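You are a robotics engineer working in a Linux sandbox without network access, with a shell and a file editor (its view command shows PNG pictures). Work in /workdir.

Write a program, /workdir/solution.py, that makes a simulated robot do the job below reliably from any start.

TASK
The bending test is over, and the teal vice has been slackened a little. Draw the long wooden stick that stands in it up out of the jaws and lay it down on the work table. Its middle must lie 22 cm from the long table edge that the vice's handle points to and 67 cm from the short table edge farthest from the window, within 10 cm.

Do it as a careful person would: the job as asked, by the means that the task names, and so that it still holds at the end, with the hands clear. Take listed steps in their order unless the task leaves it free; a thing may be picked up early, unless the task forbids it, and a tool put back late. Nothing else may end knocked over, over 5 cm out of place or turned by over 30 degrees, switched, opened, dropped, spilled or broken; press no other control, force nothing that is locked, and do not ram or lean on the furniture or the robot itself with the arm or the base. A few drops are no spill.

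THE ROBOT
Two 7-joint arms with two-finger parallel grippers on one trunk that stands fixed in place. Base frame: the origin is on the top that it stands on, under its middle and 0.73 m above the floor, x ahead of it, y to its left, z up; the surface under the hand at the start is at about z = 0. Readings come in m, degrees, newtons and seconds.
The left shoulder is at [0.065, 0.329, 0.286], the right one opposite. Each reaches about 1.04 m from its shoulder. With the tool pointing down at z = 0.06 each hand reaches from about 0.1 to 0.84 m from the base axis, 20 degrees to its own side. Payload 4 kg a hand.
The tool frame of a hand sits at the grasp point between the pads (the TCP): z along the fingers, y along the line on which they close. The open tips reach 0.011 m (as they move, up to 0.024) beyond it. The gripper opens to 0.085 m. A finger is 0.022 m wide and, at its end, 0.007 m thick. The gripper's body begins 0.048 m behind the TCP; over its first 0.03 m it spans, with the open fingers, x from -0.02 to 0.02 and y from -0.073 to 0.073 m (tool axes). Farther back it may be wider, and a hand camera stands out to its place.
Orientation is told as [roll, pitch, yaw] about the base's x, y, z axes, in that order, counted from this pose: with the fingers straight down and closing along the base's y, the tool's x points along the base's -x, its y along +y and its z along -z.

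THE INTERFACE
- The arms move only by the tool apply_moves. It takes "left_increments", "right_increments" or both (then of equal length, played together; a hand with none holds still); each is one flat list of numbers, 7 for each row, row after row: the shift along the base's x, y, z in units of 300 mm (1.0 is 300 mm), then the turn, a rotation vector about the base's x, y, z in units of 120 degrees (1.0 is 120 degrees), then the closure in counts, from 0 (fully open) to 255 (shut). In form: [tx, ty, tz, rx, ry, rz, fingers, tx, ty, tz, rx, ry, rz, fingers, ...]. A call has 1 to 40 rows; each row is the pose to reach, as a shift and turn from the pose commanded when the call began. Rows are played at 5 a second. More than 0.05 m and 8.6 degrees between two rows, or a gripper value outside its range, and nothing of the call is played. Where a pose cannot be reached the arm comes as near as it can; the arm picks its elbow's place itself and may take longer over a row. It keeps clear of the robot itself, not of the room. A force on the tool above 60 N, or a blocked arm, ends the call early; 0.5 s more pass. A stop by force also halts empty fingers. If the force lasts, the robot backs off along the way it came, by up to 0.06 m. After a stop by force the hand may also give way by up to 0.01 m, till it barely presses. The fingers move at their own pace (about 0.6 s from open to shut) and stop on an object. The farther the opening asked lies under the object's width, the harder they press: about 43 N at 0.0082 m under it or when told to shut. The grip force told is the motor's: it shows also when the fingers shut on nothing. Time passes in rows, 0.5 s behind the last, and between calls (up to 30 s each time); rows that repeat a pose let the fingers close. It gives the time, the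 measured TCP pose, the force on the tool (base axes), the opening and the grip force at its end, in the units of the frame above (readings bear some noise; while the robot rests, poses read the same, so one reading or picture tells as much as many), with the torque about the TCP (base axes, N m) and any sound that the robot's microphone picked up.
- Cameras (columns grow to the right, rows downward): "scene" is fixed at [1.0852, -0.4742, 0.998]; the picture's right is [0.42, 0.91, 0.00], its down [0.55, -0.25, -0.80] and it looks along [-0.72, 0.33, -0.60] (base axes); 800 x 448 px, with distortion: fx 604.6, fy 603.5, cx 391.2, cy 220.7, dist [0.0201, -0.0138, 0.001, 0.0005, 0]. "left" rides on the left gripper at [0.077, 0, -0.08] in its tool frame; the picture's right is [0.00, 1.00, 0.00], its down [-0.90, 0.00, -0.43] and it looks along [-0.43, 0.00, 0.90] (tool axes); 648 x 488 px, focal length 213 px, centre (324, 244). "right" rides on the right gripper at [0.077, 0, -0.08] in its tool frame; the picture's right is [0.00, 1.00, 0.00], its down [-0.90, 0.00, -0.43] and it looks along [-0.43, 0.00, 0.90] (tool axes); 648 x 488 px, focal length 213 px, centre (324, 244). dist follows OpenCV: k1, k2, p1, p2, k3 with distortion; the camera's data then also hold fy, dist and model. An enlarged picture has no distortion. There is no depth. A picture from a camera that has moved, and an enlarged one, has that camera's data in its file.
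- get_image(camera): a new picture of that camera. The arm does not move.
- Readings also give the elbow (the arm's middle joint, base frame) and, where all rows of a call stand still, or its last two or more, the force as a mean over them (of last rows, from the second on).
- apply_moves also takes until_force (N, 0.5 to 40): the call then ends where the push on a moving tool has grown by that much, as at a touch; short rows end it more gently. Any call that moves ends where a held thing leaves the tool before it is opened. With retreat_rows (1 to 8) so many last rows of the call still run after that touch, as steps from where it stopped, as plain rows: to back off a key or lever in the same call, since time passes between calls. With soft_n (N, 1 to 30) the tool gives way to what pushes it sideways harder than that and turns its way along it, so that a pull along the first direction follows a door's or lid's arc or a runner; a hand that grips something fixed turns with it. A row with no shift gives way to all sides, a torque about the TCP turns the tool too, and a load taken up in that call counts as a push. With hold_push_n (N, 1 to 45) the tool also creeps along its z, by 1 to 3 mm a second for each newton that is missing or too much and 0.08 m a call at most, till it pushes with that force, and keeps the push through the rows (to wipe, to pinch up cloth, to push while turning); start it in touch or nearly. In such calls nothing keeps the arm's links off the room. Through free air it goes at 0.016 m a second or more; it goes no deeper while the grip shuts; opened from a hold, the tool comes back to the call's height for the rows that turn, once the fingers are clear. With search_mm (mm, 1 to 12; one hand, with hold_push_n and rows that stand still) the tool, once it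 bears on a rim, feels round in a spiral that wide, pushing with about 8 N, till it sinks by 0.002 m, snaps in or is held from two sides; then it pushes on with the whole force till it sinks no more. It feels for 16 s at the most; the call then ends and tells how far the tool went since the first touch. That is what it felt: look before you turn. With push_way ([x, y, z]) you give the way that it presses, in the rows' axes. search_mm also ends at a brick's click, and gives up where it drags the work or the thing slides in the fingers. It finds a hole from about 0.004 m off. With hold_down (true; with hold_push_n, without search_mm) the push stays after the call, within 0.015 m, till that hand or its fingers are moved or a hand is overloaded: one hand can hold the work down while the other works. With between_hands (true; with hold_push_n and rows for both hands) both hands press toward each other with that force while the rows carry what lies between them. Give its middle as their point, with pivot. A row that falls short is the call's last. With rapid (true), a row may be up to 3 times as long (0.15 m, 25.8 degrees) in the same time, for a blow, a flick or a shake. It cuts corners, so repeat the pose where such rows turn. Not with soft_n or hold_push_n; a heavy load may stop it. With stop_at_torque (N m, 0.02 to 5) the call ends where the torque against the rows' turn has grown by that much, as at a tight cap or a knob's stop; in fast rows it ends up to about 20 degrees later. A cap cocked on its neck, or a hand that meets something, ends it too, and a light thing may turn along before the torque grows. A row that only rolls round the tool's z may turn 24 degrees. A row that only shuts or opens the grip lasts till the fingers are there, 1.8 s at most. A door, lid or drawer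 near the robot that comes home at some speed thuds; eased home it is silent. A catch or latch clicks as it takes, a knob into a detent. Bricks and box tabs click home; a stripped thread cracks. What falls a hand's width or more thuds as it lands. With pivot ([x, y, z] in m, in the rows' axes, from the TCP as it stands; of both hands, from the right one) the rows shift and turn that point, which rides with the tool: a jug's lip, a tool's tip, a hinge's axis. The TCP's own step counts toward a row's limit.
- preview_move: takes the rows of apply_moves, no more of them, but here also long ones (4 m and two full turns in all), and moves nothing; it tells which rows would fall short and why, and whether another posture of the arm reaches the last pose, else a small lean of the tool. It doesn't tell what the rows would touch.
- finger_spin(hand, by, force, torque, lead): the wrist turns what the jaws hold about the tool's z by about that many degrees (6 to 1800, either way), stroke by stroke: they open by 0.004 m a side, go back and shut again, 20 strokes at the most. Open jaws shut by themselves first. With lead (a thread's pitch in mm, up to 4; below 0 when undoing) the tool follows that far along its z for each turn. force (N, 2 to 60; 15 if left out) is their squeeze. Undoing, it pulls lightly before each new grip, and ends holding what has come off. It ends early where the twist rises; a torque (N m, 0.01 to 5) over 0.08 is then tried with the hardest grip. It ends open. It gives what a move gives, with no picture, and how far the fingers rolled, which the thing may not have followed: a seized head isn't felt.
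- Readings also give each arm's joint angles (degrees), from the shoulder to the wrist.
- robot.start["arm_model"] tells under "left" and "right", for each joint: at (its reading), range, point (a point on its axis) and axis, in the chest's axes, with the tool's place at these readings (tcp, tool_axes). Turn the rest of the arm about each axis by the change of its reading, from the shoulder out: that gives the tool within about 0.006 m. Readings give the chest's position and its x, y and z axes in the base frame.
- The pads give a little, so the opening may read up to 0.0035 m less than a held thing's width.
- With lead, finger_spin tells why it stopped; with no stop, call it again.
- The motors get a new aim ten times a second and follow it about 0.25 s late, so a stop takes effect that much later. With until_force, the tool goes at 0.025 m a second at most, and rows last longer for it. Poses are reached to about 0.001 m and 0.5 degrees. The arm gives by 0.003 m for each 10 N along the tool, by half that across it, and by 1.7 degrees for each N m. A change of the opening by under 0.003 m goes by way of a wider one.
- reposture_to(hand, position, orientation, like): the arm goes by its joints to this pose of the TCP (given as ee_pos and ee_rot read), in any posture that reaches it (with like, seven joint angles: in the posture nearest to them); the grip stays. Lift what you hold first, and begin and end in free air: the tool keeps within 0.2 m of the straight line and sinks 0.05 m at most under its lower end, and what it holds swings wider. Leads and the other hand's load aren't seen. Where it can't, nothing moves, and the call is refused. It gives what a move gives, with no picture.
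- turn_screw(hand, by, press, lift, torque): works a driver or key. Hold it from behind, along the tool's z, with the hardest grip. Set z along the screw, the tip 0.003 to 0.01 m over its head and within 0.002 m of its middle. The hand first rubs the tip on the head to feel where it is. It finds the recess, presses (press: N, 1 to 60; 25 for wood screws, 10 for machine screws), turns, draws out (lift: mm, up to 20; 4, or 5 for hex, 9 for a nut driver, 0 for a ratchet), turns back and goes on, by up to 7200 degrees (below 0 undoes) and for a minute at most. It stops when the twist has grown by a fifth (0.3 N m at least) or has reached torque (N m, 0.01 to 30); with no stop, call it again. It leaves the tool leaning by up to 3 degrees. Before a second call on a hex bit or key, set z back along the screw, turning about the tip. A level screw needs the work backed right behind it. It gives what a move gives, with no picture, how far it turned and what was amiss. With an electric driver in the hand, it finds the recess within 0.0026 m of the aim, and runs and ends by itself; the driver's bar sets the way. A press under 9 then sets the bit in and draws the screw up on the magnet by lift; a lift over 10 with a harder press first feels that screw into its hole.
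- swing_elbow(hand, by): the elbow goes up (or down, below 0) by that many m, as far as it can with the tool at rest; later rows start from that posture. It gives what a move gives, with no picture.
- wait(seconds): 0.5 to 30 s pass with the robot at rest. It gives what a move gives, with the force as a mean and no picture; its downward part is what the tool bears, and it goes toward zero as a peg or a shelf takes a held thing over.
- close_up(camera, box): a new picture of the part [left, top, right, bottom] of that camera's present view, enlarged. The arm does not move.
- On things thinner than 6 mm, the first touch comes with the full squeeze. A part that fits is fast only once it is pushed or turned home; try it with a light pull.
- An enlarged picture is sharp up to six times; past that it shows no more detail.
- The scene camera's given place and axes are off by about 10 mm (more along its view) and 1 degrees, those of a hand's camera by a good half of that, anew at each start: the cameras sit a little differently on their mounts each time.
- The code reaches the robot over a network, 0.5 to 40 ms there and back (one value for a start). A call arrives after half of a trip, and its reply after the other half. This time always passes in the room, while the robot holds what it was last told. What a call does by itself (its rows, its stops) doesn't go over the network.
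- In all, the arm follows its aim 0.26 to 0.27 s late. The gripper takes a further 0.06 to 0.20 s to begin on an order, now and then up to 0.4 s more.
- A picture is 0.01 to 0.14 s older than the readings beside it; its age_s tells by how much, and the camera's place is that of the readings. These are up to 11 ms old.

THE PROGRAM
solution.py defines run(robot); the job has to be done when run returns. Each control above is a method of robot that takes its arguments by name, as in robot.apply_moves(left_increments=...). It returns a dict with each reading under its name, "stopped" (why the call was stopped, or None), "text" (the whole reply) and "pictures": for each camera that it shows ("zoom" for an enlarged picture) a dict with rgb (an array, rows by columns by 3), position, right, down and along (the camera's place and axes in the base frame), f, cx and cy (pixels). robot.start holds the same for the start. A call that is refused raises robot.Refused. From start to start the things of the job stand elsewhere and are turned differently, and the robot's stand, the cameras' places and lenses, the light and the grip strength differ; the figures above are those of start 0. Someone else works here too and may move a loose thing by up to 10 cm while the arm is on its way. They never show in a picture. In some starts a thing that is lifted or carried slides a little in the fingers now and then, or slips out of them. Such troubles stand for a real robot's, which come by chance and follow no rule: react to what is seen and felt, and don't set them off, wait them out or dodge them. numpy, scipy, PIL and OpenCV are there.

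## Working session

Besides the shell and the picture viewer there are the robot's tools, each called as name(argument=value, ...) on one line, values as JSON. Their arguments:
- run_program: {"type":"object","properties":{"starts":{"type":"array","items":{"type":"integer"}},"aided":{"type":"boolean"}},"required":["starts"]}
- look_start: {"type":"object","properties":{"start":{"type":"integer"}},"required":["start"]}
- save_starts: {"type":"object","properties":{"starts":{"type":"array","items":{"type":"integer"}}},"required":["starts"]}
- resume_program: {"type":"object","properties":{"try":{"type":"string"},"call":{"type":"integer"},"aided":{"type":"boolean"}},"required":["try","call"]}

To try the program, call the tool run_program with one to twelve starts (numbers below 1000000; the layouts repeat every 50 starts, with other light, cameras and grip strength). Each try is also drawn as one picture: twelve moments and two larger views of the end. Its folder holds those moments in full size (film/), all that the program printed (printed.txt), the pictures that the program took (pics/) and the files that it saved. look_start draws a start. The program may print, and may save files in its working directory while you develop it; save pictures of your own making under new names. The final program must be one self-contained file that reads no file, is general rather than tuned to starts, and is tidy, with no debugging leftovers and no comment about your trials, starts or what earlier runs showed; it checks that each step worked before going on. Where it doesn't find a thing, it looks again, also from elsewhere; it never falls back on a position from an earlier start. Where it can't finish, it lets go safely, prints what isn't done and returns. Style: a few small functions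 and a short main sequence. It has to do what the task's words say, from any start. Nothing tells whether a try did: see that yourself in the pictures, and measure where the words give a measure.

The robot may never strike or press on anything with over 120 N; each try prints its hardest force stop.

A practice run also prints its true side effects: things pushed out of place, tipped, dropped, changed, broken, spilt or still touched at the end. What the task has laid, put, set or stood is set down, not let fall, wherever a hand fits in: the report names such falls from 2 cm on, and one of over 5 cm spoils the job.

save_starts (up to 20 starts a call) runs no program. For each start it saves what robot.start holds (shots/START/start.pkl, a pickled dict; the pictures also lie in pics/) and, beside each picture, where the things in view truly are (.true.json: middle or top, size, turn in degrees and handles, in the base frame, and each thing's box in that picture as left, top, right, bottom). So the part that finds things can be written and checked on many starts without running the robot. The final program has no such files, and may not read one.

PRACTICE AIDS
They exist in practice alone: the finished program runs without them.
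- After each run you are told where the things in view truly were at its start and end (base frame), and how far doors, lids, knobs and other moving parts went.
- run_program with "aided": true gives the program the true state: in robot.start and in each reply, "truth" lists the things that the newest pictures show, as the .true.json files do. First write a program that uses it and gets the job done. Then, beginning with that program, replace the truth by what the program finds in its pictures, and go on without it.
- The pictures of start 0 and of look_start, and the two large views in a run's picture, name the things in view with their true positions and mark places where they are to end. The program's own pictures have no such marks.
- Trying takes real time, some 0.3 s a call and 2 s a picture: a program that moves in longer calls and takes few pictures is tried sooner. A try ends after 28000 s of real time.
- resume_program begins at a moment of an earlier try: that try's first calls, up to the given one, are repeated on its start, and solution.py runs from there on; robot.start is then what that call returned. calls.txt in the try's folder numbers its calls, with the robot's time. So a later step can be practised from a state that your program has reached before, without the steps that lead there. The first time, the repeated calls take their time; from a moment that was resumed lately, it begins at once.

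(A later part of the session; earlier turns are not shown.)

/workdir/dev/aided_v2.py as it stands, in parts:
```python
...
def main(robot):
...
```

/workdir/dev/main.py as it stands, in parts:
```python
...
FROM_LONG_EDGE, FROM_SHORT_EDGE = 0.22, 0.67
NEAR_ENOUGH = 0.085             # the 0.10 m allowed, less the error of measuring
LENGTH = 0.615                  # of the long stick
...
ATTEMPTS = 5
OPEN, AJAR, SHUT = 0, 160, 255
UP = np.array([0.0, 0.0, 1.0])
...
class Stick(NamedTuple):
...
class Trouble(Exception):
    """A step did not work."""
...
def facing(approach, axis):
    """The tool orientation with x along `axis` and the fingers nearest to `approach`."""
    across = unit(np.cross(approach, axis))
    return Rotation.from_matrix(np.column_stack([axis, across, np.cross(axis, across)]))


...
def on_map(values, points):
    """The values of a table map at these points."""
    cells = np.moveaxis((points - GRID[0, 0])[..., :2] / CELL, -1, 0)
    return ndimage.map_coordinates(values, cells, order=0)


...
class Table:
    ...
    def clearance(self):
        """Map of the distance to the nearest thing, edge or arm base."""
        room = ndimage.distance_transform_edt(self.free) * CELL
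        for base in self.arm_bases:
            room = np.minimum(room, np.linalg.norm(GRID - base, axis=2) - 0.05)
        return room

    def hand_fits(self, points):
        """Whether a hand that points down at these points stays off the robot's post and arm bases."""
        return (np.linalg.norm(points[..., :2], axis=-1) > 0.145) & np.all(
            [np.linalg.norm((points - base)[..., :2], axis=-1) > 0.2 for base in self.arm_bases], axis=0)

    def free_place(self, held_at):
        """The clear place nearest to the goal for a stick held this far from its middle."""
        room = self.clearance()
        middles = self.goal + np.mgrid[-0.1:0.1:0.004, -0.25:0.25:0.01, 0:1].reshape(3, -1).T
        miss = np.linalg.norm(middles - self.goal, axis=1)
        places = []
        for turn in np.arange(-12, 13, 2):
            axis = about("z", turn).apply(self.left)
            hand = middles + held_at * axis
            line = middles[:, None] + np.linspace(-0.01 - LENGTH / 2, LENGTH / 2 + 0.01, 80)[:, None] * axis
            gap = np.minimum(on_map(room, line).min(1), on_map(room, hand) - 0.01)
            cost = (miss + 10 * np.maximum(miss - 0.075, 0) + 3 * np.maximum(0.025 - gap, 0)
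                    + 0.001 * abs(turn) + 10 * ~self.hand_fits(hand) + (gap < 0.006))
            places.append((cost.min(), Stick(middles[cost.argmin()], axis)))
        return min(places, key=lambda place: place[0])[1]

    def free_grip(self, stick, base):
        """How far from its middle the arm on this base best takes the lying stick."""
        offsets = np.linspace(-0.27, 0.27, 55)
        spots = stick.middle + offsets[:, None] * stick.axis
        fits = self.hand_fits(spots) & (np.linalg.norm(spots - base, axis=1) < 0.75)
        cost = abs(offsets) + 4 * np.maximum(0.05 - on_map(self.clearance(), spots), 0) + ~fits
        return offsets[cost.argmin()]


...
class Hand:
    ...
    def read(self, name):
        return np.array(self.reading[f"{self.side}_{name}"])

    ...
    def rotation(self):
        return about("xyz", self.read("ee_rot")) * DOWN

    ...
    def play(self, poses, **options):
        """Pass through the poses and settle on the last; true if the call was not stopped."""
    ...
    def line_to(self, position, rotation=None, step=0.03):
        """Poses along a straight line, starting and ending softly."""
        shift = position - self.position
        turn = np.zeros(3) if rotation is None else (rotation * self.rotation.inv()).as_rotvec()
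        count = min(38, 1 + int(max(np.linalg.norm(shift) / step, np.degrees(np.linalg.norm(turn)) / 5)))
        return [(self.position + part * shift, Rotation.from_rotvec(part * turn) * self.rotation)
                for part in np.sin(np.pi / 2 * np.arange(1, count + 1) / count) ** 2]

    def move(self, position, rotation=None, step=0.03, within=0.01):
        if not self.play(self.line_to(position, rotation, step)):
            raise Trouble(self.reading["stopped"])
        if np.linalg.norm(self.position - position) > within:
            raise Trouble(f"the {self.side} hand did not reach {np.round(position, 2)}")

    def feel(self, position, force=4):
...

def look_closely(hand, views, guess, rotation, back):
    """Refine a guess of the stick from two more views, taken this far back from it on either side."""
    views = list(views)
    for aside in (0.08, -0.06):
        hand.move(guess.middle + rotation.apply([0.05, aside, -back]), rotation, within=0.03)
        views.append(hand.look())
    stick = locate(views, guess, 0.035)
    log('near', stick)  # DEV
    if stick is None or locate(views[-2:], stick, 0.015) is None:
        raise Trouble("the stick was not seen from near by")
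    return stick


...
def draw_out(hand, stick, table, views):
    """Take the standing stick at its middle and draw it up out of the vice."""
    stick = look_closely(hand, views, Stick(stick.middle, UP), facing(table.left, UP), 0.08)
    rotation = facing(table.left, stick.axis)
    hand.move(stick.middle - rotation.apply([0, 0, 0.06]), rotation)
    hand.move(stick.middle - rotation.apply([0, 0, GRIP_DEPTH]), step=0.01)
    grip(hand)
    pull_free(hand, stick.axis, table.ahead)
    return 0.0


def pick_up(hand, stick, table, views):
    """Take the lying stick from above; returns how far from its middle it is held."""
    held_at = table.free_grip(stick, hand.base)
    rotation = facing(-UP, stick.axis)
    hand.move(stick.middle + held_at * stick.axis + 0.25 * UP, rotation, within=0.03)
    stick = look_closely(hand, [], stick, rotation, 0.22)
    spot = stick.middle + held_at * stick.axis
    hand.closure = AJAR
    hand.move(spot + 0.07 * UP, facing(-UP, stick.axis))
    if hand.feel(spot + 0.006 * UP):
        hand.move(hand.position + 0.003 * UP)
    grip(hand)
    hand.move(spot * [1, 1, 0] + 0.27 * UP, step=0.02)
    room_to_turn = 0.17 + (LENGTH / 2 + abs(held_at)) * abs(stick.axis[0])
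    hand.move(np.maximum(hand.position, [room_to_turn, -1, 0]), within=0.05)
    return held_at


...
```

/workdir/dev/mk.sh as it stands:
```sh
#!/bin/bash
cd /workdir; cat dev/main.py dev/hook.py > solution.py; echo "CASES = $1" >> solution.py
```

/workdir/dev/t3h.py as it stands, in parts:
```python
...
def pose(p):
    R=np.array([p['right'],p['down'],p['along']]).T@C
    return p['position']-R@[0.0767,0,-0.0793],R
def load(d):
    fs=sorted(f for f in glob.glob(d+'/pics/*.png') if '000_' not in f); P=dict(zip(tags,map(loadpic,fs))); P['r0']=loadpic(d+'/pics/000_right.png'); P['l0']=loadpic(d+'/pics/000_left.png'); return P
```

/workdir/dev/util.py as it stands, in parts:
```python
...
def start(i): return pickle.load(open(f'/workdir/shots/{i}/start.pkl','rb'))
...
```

View /workdir/runs/011_start3/film.png

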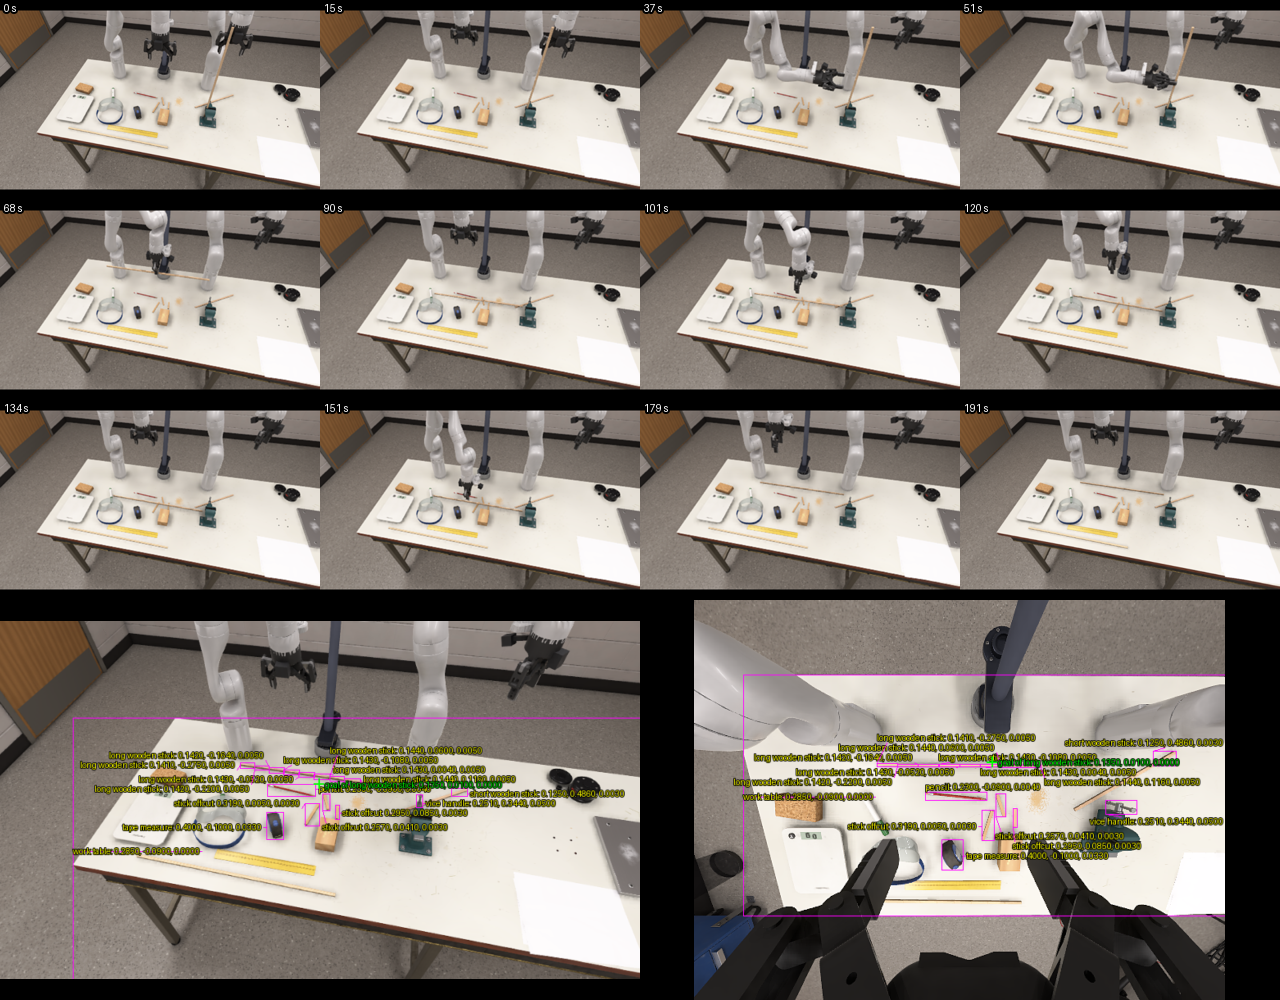

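```bash
cd /workdir && python3 - <<'E'
s=open('dev/main.py').read()
def rep(a,b,n=1):
    global s
    assert s.count(a)>=1,a
    s=s.replace(a,b)
rep("NEAR_ENOUGH = 0.085 ","NEAR_ENOUGH = 0.08  ")
rep("OPEN, AJAR, SHUT = 0, 160, 255","OPEN, AJAR, SHUT = 0, 175, 255")
rep("np.maximum(miss - 0.075, 0)","np.maximum(miss - 0.07, 0)")
rep("""        fits = self.hand_fits(spots) & (np.linalg.norm(spots - base, axis=1) < 0.75)
        cost = abs(offsets) + 4 * np.maximum(0.05 - on_map(self.clearance(), spots), 0) + ~fits
""","""        cost = (abs(offsets) + 20 * np.maximum(0.035 - on_map(self.clearance(), spots), 0)
                + 20 * np.maximum(np.linalg.norm(spots - base, axis=1) - 0.66, 0) + 10 * ~self.hand_fits(spots))
""")
rep("""    def move(self, position, rotation=None, step=0.03, within=0.01):
        if not self.play(self.line_to(position, rotation, step)):
            raise Trouble(self.reading["stopped"])
        if np.linalg.norm(self.position - position) > within:
            raise Trouble(f"the {self.side} hand did not reach {np.round(position, 2)}")
""","""    def go_near(self, position, rotation=None, step=0.03):
        if not self.play(self.line_to(position, rotation, step)):
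            raise Trouble(self.reading["stopped"])

    def move(self, position, rotation=None, step=0.03):
        self.go_near(position, rotation, step)
        if np.linalg.norm(self.position - position) > 0.01:
            raise Trouble(f"the {self.side} hand did not reach {np.round(position, 2)}")
""")
import re
s=re.sub(r"hand\.move\((.*), within=0\.0\d\)",r"hand.go_near(\1)",s)
rep("""def look_closely(hand, views, guess, rotation, back):
    \"\"\"Refine a guess of the stick from two more views, taken this far back from it on either side.\"\"\"
""","""def look_closely(hand, views, guess, position, rotation):
    \"\"\"Refine a guess of the stick with two more views, taken on either side of a tool pose.\"\"\"
""")
rep("hand.go_near(guess.middle + rotation.apply([0.05, aside, -back]), rotation)","hand.go_near(position + rotation.apply([0.05, aside, 0]), rotation)")
rep("stick = look_closely(hand, views, Stick(stick.middle, UP), facing(table.left, UP), 0.08)","stick = look_closely(hand, views, Stick(stick.middle, UP), stick.middle - 0.08 * table.left, facing(table.left, UP))")
rep("""    rotation = facing(-UP, stick.axis)
    hand.go_near(stick.middle + held_at * stick.axis + 0.25 * UP, rotation)
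    stick = look_closely(hand, [], stick, rotation, 0.22)
""","""    stick = look_closely(hand, [], stick, stick.middle + held_at * stick.axis + 0.22 * UP, facing(-UP, stick.axis))
""")
rep("hand.move(hand.position + 0.003 * UP)","hand.move(hand.position + 0.0015 * UP)")
rep("hand.move(spot * [1, 1, 0] + 0.27 * UP, step=0.02)","hand.go_near(spot * [1, 1, 0] + 0.25 * UP, step=0.02)")
open('dev/main.py','w').write(s)
E
grep -n "go_near" dev/main.py | cut -c1-150; dev/mk.sh '[("turn",0.4),("turn",0.05),("lift",0.4),("lift",0.8)]'; python3 - <<'E'
import pickle
for i in range(20):
    s=pickle.load(open(f'/workdir/shots/{i}/start.pkl','rb'))
    print(i,int(abs(s["left_ee_pos"][0])*1e4+abs(s["right_ee_pos"][1])*1e4)%4,s['left_ee_pos'],s['right_ee_pos'])
E
```

```text
336:    def go_near(self, position, rotation=None, step=0.03):
341:        self.go_near(position, rotation, step)
377:        hand.go_near(np.array(position), about("y", tilt) * DOWN)
385:        hand.go_near(position + rotation.apply([0.05, aside, 0]), rotation)
398:    hand.go_near(position)
464:    hand.go_near(spot * [1, 1, 0] + 0.25 * UP, step=0.02)
466:    hand.go_near(np.maximum(hand.position, [room_to_turn, -1, 0]))
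492:    hand.go_near(hand.position - hand.rotation.apply([0, 0, 0.12]))
494:    hand.go_near(READY, facing(-UP, table.left))
500:        hand.go_near(READY, facing(-UP, table.left))
0 2 [0.3822, 0.3867, 0.4207] [0.459, 0.0248, 0.4206]
1 3 [0.3507, 0.415, 0.421] [0.3736, 0.042, 0.4549]
2 2 [0.2843, 0.3614, 0.4857] [0.4558, 0.0599, 0.4208]
3 0 [0.2961, 0.3518, 0.4742] [0.374, 0.0388, 0.4514]
4 3 [0.3087, 0.4474, 0.4205] [0.4545, 0.0693, 0.4205]
5 1 [0.2389, 0.2908, 0.5036] [0.4576, 0.046, 0.4208]
6 3 [0.2726, 0.2592, 0.4788] [0.4598, 0.0145, 0.4208]
7 0 [0.2649, 0.376, 0.5042] [0.4546, 0.0703, 0.4207]
8 2 [0.3279, 0.4333, 0.4487] [0.3707, 0.0639, 0.421]
9 1 [0.2714, 0.2605, 0.4553] [0.3761, -0.0044, 0.4839]
10 2 [0.2976, 0.4546, 0.4916] [0.4583, 0.0371, 0.4208]
11 0 [0.4426, 0.4449, 0.4207] [0.4596, 0.0126, 0.4205]
12 1 [0.3027, 0.3464, 0.4569] [0.4554, 0.0626, 0.4205]
13 0 [0.2626, 0.2694, 0.5235] [0.4594, 0.0182, 0.4209]
14 2 [0.3268, 0.4343, 0.4812] [0.372, 0.0538, 0.4621]
15 0 [0.261, 0.2708, 0.4846] [0.3761, -0.0062, 0.4804]
16 0 [0.3969, 0.5129, 0.4206] [0.4541, 0.0703, 0.4209]
17 2 [0.344, 0.4208, 0.4583] [0.3703, 0.0666, 0.4212]
18 0 [0.2718, 0.2602, 0.4591] [0.4543, 0.0694, 0.4206]
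19 1 [0.3666, 0.4012, 0.4205] [0.3749, 0.0319, 0.468]
```

run_program(starts=[0,1,3,5], aided=true)

```text
start 0: the program ran to its end; ended at 169 s after 84 calls; force stops 0; side effects: none; picture: runs/012_start0/film.png
truly, at the start (base frame, m): long wooden stick middle [0.335, 0.272, 0.308], turned 0.0 degrees; work table top [0.285, -0.14, 0.0], turned 0.0 degrees; long wooden stick middle [0.335, 0.272, 0.419], turned to -0.0 degrees (shut 0.0, open 100.0); long wooden stick middle [0.335, 0.272, 0.475], turned to -0.0 degrees (shut 0.0, open 100.0); long wooden stick middle [0.335, 0.272, 0.363], turned to -0.0 degrees (shut 0.0, open 100.0); long wooden stick middle [0.335, 0.272, 0.531], turned to -0.0 degrees (shut 0.0, open 100.0); long wooden stick middle [0.335, 0.272, 0.587], turned to 0.0 degrees (shut 0.0, open 100.0); long wooden stick middle [0.335, 0.272, 0.252], turned to 0.0 degrees (shut 0.0, open 100.0); long wooden stick middle [0.334, 0.272, 0.196], turned to 0.0 degrees (shut 0.0, open 100.0); long wooden stick middle [0.334, 0.272, 0.14], turned to 0.0 degrees (shut 0.0, open 100.0); long wooden stick middle [0.334, 0.272, 0.084], turned to 0.0 degrees (shut 0.0, open 100.0); vice jaw middle [0.31, 0.294, 0.047], slid to 0.0065 (shut 0.0, open 0.036); vice handle middle [0.251, 0.294, 0.05], turned to 780.0 degrees (shut 0.0, open 4368.0); pine block middle [0.4, 0.02, 0.019], turned 0.0 degrees; long wooden stick middle [0.334, 0.272, 0.028], turned to 0.0 degrees (shut 0.0, open 100.0); tape measure middle [0.4, -0.15, 0.033], turned 30.0 degrees
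truly, at the end (base frame, m): long wooden stick middle [0.143, -0.054, 0.005], turned -1.0 degrees; work table top [0.285, -0.14, 0.0], turned 0.0 degrees; long wooden stick middle [0.143, -0.11, 0.005], turned to 0.0 degrees (shut 0.0, open 100.0); pencil middle [0.23, -0.14, 0.004], turned 84.0 degrees; long wooden stick middle [0.144, 0.002, 0.005], turned to -0.0 degrees (shut 0.0, open 100.0); long wooden stick middle [0.142, -0.165, 0.005], turned to 0.0 degrees (shut 0.0, open 100.0); stick offcut middle [0.26, -0.01, 0.003], turned 20.0 degrees; stick offcut middle [0.32, -0.045, 0.003], turned -15.0 degrees; long wooden stick middle [0.145, 0.058, 0.005], turned to -0.0 degrees (shut 0.0, open 100.0); long wooden stick middle [0.141, -0.221, 0.005], turned to 0.0 degrees (shut 0.0, open 100.0); stick offcut middle [0.29, 0.035, 0.003], turned 5.0 degrees; tape measure middle [0.4, -0.15, 0.033], turned 30.0 degrees; short wooden stick middle [0.112, 0.552, 0.003], turned to 0.0 degrees (shut 0.0, open 100.0); short wooden stick middle [0.08, 0.603, 0.003], turned to 0.0 degrees (shut 0.0, open 100.0); long wooden stick middle [0.146, 0.114, 0.005], turned to -0.0 degrees (shut 0.0, open 100.0); long wooden stick middle [0.14, -0.277, 0.005], turned to 0.0 degrees (shut 0.0, open 100.0)
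truly, parts that move: long wooden stick turns from 0 (shut) to 100 (open) degrees: -0 at the start, -0 to -0 on the way, 0 at the end; long wooden stick turns from 0 (shut) to 100 (open) degrees: -0 at the start, -0 to -0 on the way, 0 at the end; long wooden stick turns from 0 (shut) to 100 (open) degrees: -0 at the start, -0 to -0 on the way, 0 at the end; long wooden stick turns from 0 (shut) to 100 (open) degrees: -0 at the start, -0 to -0 on the way, 0 at the end; long wooden stick turns from 0 (shut) to 100 (open) degrees: 0 at the start, 0 to 0 on the way, 0 at the end; long wooden stick turns from 0 (shut) to 100 (open) degrees: 0 at the start, 0 to 0.1 on the way, 0 at the end; long wooden stick turns from 0 (shut) to 100 (open) degrees: 0 at the start, 0 to 0 on the way, 0 at the end; long wooden stick turns from 0 (shut) to 100 (open) degrees: 0 at the start, 0 to 0.1 on the way, -0 at the end
case lift 0.4
Attempt broken off: the stick slid in the fingers and is still in the jaws
Done: the stick lies on the table, its middle 1 cm from the goal.

start 1: the program ran to its end; ended at 92 s after 46 calls; force stops 0; side effects: none; picture: runs/012_start1/film.png
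truly, at the start (base frame, m): long wooden stick middle [0.335, 0.272, 0.308], turned 0.0 degrees; work table top [0.285, -0.14, 0.0], turned 0.0 degrees; long wooden stick middle [0.335, 0.272, 0.419], turned to -0.0 degrees (shut 0.0, open 100.0); long wooden stick middle [0.335, 0.272, 0.475], turned to -0.0 degrees (shut 0.0, open 100.0); long wooden stick middle [0.335, 0.272, 0.363], turned to -0.0 degrees (shut 0.0, open 100.0); long wooden stick middle [0.335, 0.272, 0.531], turned to -0.0 degrees (shut 0.0, open 100.0); long wooden stick middle [0.335, 0.272, 0.587], turned to 0.0 degrees (shut 0.0, open 100.0); long wooden stick middle [0.335, 0.272, 0.252], turned to 0.0 degrees (shut 0.0, open 100.0); long wooden stick middle [0.334, 0.272, 0.196], turned to 0.0 degrees (shut 0.0, open 100.0); long wooden stick middle [0.334, 0.272, 0.14], turned to 0.0 degrees (shut 0.0, open 100.0); long wooden stick middle [0.334, 0.272, 0.084], turned to 0.0 degrees (shut 0.0, open 100.0); vice jaw middle [0.31, 0.294, 0.047], slid to 0.0065 (shut 0.0, open 0.036); vice handle middle [0.251, 0.294, 0.05], turned to 780.0 degrees (shut 0.0, open 4368.0); long wooden stick middle [0.334, 0.272, 0.028], turned to 0.0 degrees (shut 0.0, open 100.0); short wooden stick middle [0.255, 0.335, 0.003], turned to -0.0 degrees (shut 0.0, open 100.0); pine block middle [0.4, 0.02, 0.019], turned 0.0 degrees
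truly, at the end (base frame, m): long wooden stick middle [0.141, -0.079, 0.005], turned 0.0 degrees; work table top [0.285, -0.14, 0.0], turned 0.0 degrees; long wooden stick middle [0.142, -0.135, 0.005], turned to 0.0 degrees (shut 0.0, open 100.0); long wooden stick middle [0.141, -0.023, 0.005], turned to -0.0 degrees (shut 0.0, open 100.0); pencil middle [0.23, -0.14, 0.004], turned 84.0 degrees; stick offcut middle [0.26, -0.01, 0.003], turned 20.0 degrees; long wooden stick middle [0.142, -0.191, 0.005], turned to 0.0 degrees (shut 0.0, open 100.0); long wooden stick middle [0.141, 0.033, 0.005], turned to -0.0 degrees (shut 0.0, open 100.0); stick offcut middle [0.32, -0.045, 0.003], turned -15.0 degrees; stick offcut middle [0.29, 0.035, 0.003], turned 5.0 degrees; tape measure middle [0.4, -0.15, 0.033], turned 30.0 degrees; long wooden stick middle [0.142, -0.246, 0.005], turned to 0.0 degrees (shut 0.0, open 100.0); long wooden stick middle [0.14, 0.089, 0.005], turned to -0.0 degrees (shut 0.0, open 100.0); short wooden stick middle [0.125, 0.537, 0.003], turned to 0.0 degrees (shut 0.0, open 100.0); short wooden stick middle [0.157, 0.486, 0.003], turned to 0.0 degrees (shut 0.0, open 100.0); pine block middle [0.4, 0.02, 0.019], turned 0.0 degrees
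truly, parts that move: long wooden stick turns from 0 (shut) to 100 (open) degrees: -0 at the start, -0 to -0 on the way, -0 at the end; long wooden stick turns from 0 (shut) to 100 (open) degrees: -0 at the start, -0 to -0 on the way, -0 at the end; long wooden stick turns from 0 (shut) to 100 (open) degrees: -0 at the start, -0 to -0 on the way, -0 at the end; long wooden stick turns from 0 (shut) to 100 (open) degrees: -0 at the start, -0 to -0 on the way, -0 at the end; long wooden stick turns from 0 (shut) to 100 (open) degrees: 0 at the start, 0 to 0 on the way, 0 at the end; long wooden stick turns from 0 (shut) to 100 (open) degrees: 0 at the start, 0 to 0 on the way, 0 at the end; long wooden stick turns from 0 (shut) to 100 (open) degrees: 0 at the start, 0 to 0 on the way, 0 at the end; long wooden stick turns from 0 (shut) to 100 (open) degrees: 0 at the start, 0 to 0 on the way, 0 at the end
case lift 0.8
Done: the stick lies on the table, its middle 4 cm from the goal.

start 3: the program ran to its end; ended at 216 s after 112 calls; force stops 0; side effects: pencil was pushed out of place; picture: runs/012_start3/film.png
truly, at the start (base frame, m): long wooden stick middle [0.335, 0.322, 0.308], turned 0.0 degrees; work table top [0.285, -0.09, 0.0], turned 0.0 degrees; long wooden stick middle [0.335, 0.322, 0.475], turned to -0.0 degrees (shut 0.0, open 100.0); long wooden stick middle [0.335, 0.322, 0.419], turned to -0.0 degrees (shut 0.0, open 100.0); long wooden stick middle [0.335, 0.322, 0.531], turned to -0.0 degrees (shut 0.0, open 100.0); long wooden stick middle [0.335, 0.322, 0.363], turned to -0.0 degrees (shut 0.0, open 100.0); long wooden stick middle [0.335, 0.322, 0.587], turned to 0.0 degrees (shut 0.0, open 100.0); long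 wooden stick middle [0.335, 0.322, 0.252], turned to 0.0 degrees (shut 0.0, open 100.0); long wooden stick middle [0.334, 0.322, 0.196], turned to 0.0 degrees (shut 0.0, open 100.0); long wooden stick middle [0.334, 0.322, 0.14], turned to 0.0 degrees (shut 0.0, open 100.0); long wooden stick middle [0.334, 0.322, 0.084], turned to 0.0 degrees (shut 0.0, open 100.0); vice handle middle [0.251, 0.344, 0.05], turned to 780.0 degrees (shut 0.0, open 4368.0); vice jaw middle [0.31, 0.344, 0.047], slid to 0.0065 (shut 0.0, open 0.036); pine block middle [0.4, 0.07, 0.019], turned 0.0 degrees; tape measure middle [0.4, -0.1, 0.033], turned 30.0 degrees; long wooden stick middle [0.334, 0.322, 0.028], turned to 0.0 degrees (shut 0.0, open 100.0)
truly, at the end (base frame, m): long wooden stick middle [0.148, 0.006, 0.005], turned 0.0 degrees; work table top [0.285, -0.09, 0.0], turned 0.0 degrees; pencil middle [0.207, -0.09, 0.004], turned 93.0 degrees; long wooden stick middle [0.147, -0.106, 0.005], turned to -0.0 degrees (shut 0.0, open 100.0); long wooden stick middle [0.147, -0.05, 0.005], turned to -0.0 degrees (shut 0.0, open 100.0); long wooden stick middle [0.147, -0.162, 0.005], turned to -0.0 degrees (shut 0.0, open 100.0); long wooden stick middle [0.146, -0.217, 0.005], turned to -0.0 degrees (shut 0.0, open 100.0); long wooden stick middle [0.148, 0.062, 0.005], turned to 0.0 degrees (shut 0.0, open 100.0); stick offcut middle [0.259, 0.049, 0.003], turned 36.0 degrees; tape measure middle [0.4, -0.1, 0.033], turned 30.0 degrees; stick offcut middle [0.335, 0.032, 0.003], turned -20.0 degrees; short wooden stick middle [0.125, 0.486, 0.003], turned to 0.0 degrees (shut 0.0, open 100.0); vice handle middle [0.251, 0.344, 0.05], turned to 780.0 degrees (shut 0.0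, open 4368.0); stick offcut middle [0.29, 0.085, 0.003], turned 5.0 degrees; long wooden stick middle [0.146, -0.273, 0.005], turned to -0.0 degrees (shut 0.0, open 100.0); long wooden stick middle [0.149, 0.118, 0.005], turned to 0.0 degrees (shut 0.0, open 100.0)
truly, parts that move: long wooden stick turns from 0 (shut) to 100 (open) degrees: -0 at the start, -0 to -0 on the way, 0 at the end; long wooden stick turns from 0 (shut) to 100 (open) degrees: -0 at the start, -0 to -0 on the way, 0 at the end; long wooden stick turns from 0 (shut) to 100 (open) degrees: -0 at the start, -0 to -0 on the way, 0 at the end; long wooden stick turns from 0 (shut) to 100 (open) degrees: -0 at the start, -0 to -0 on the way, 0 at the end; long wooden stick turns from 0 (shut) to 100 (open) degrees: 0 at the start, 0 to 0 on the way, 0 at the end; long wooden stick turns from 0 (shut) to 100 (open) degrees: 0 at the start, 0 to 0 on the way, -0 at the end; long wooden stick turns from 0 (shut) to 100 (open) degrees: 0 at the start, 0 to 0 on the way, 0 at the end; long wooden stick turns from 0 (shut) to 100 (open) degrees: 0 at the start, 0 to 0.1 on the way, -0 at the end
case turn 0.4
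Attempt broken off: test: slipped
Attempt broken off: the right hand did not reach [ 0.15 -0.15  0.05]
Done: the stick lies on the table, its middle 0 cm from the goal.

start 5: the program ran to its end; ended at 221 s after 120 calls; force stops 0; side effects: none; picture: runs/012_start5/film.png
truly, at the start (base frame, m): long wooden stick middle [0.335, 0.272, 0.308], turned 0.0 degrees; work table top [0.285, -0.14, 0.0], turned 0.0 degrees; long wooden stick middle [0.335, 0.272, 0.531], turned to -0.0 degrees (shut 0.0, open 100.0); long wooden stick middle [0.335, 0.272, 0.475], turned to -0.0 degrees (shut 0.0, open 100.0); long wooden stick middle [0.335, 0.272, 0.587], turned to 0.0 degrees (shut 0.0, open 100.0); long wooden stick middle [0.335, 0.272, 0.419], turned to -0.0 degrees (shut 0.0, open 100.0); long wooden stick middle [0.335, 0.272, 0.363], turned to -0.0 degrees (shut 0.0, open 100.0); long wooden stick middle [0.335, 0.272, 0.252], turned to 0.0 degrees (shut 0.0, open 100.0); long wooden stick middle [0.334, 0.272, 0.196], turned to 0.0 degrees (shut 0.0, open 100.0); long wooden stick middle [0.334, 0.272, 0.14], turned to 0.0 degrees (shut 0.0, open 100.0); pine block middle [0.4, 0.02, 0.019], turned 0.0 degrees; long wooden stick middle [0.334, 0.272, 0.084], turned to 0.0 degrees (shut 0.0, open 100.0); spare wooden stick middle [0.591, 0.049, 0.003], turned to -0.0 degrees (shut 0.0, open 100.0); tape measure middle [0.4, -0.15, 0.033], turned 30.0 degrees; spare wooden stick middle [0.589, -0.006, 0.003], turned to -0.0 degrees (shut 0.0, open 100.0); stick offcut middle [0.32, -0.045, 0.003], turned -15.0 degrees
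truly, at the end (base frame, m): long wooden stick middle [0.511, 0.613, 0.005], turned 162.0 degrees; work table top [0.285, -0.14, 0.0], turned 0.0 degrees; pencil middle [0.23, -0.14, 0.004], turned 84.0 degrees; stick offcut middle [0.26, -0.01, 0.003], turned 20.0 degrees; stick offcut middle [0.32, -0.045, 0.003], turned -15.0 degrees; stick offcut middle [0.29, 0.035, 0.003], turned 5.0 degrees; tape measure middle [0.4, -0.15, 0.033], turned 30.0 degrees; short wooden stick middle [0.116, 0.488, 0.003], turned to 0.0 degrees (shut 0.0, open 100.0); short wooden stick middle [0.148, 0.437, 0.003], turned to 0.0 degrees (shut 0.0, open 100.0); vice handle middle [0.251, 0.294, 0.05], turned to 780.0 degrees (shut 0.0, open 4368.0); pine block middle [0.4, 0.02, 0.019], turned 0.0 degrees; short wooden stick middle [0.18, 0.386, 0.003], turned -58.0 degrees
truly, parts that move: long wooden stick turns from 0 (shut) to 100 (open) degrees: -0 at the start, -0 to -0 on the way, 0 at the end; long wooden stick turns from 0 (shut) to 100 (open) degrees: -0 at the start, -0 to -0 on the way, 0 at the end; long wooden stick turns from 0 (shut) to 100 (open) degrees: 0 at the start, 0 to 0 on the way, 0 at the end; long wooden stick turns from 0 (shut) to 100 (open) degrees: -0 at the start, -0 to -0 on the way, 0 at the end; long wooden stick turns from 0 (shut) to 100 (open) degrees: -0 at the start, -0 to -0 on the way, 0 at the end; long wooden stick turns from 0 (shut) to 100 (open) degrees: 0 at the start, 0 to 0 on the way, -0 at the end; long wooden stick turns from 0 (shut) to 100 (open) degrees: 0 at the start, 0 to 0 on the way, -0 at the end; long wooden stick turns from 0 (shut) to 100 (open) degrees: 0 at the start, 0 to 0 on the way, -0 at the end
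case turn 0.05
Attempt broken off: test: slipped
Attempt broken off: the right hand did not reach [0.42 0.34 0.08]
Attempt broken off: the right hand did not reach [0.42 0.35 0.07]
Attempt broken off: the right hand did not reach [0.42 0.34 0.08]
Attempt broken off: the stick was not seen from near by
Not done: the stick has not been confirmed lying at its place (no attempt succeeded).
```

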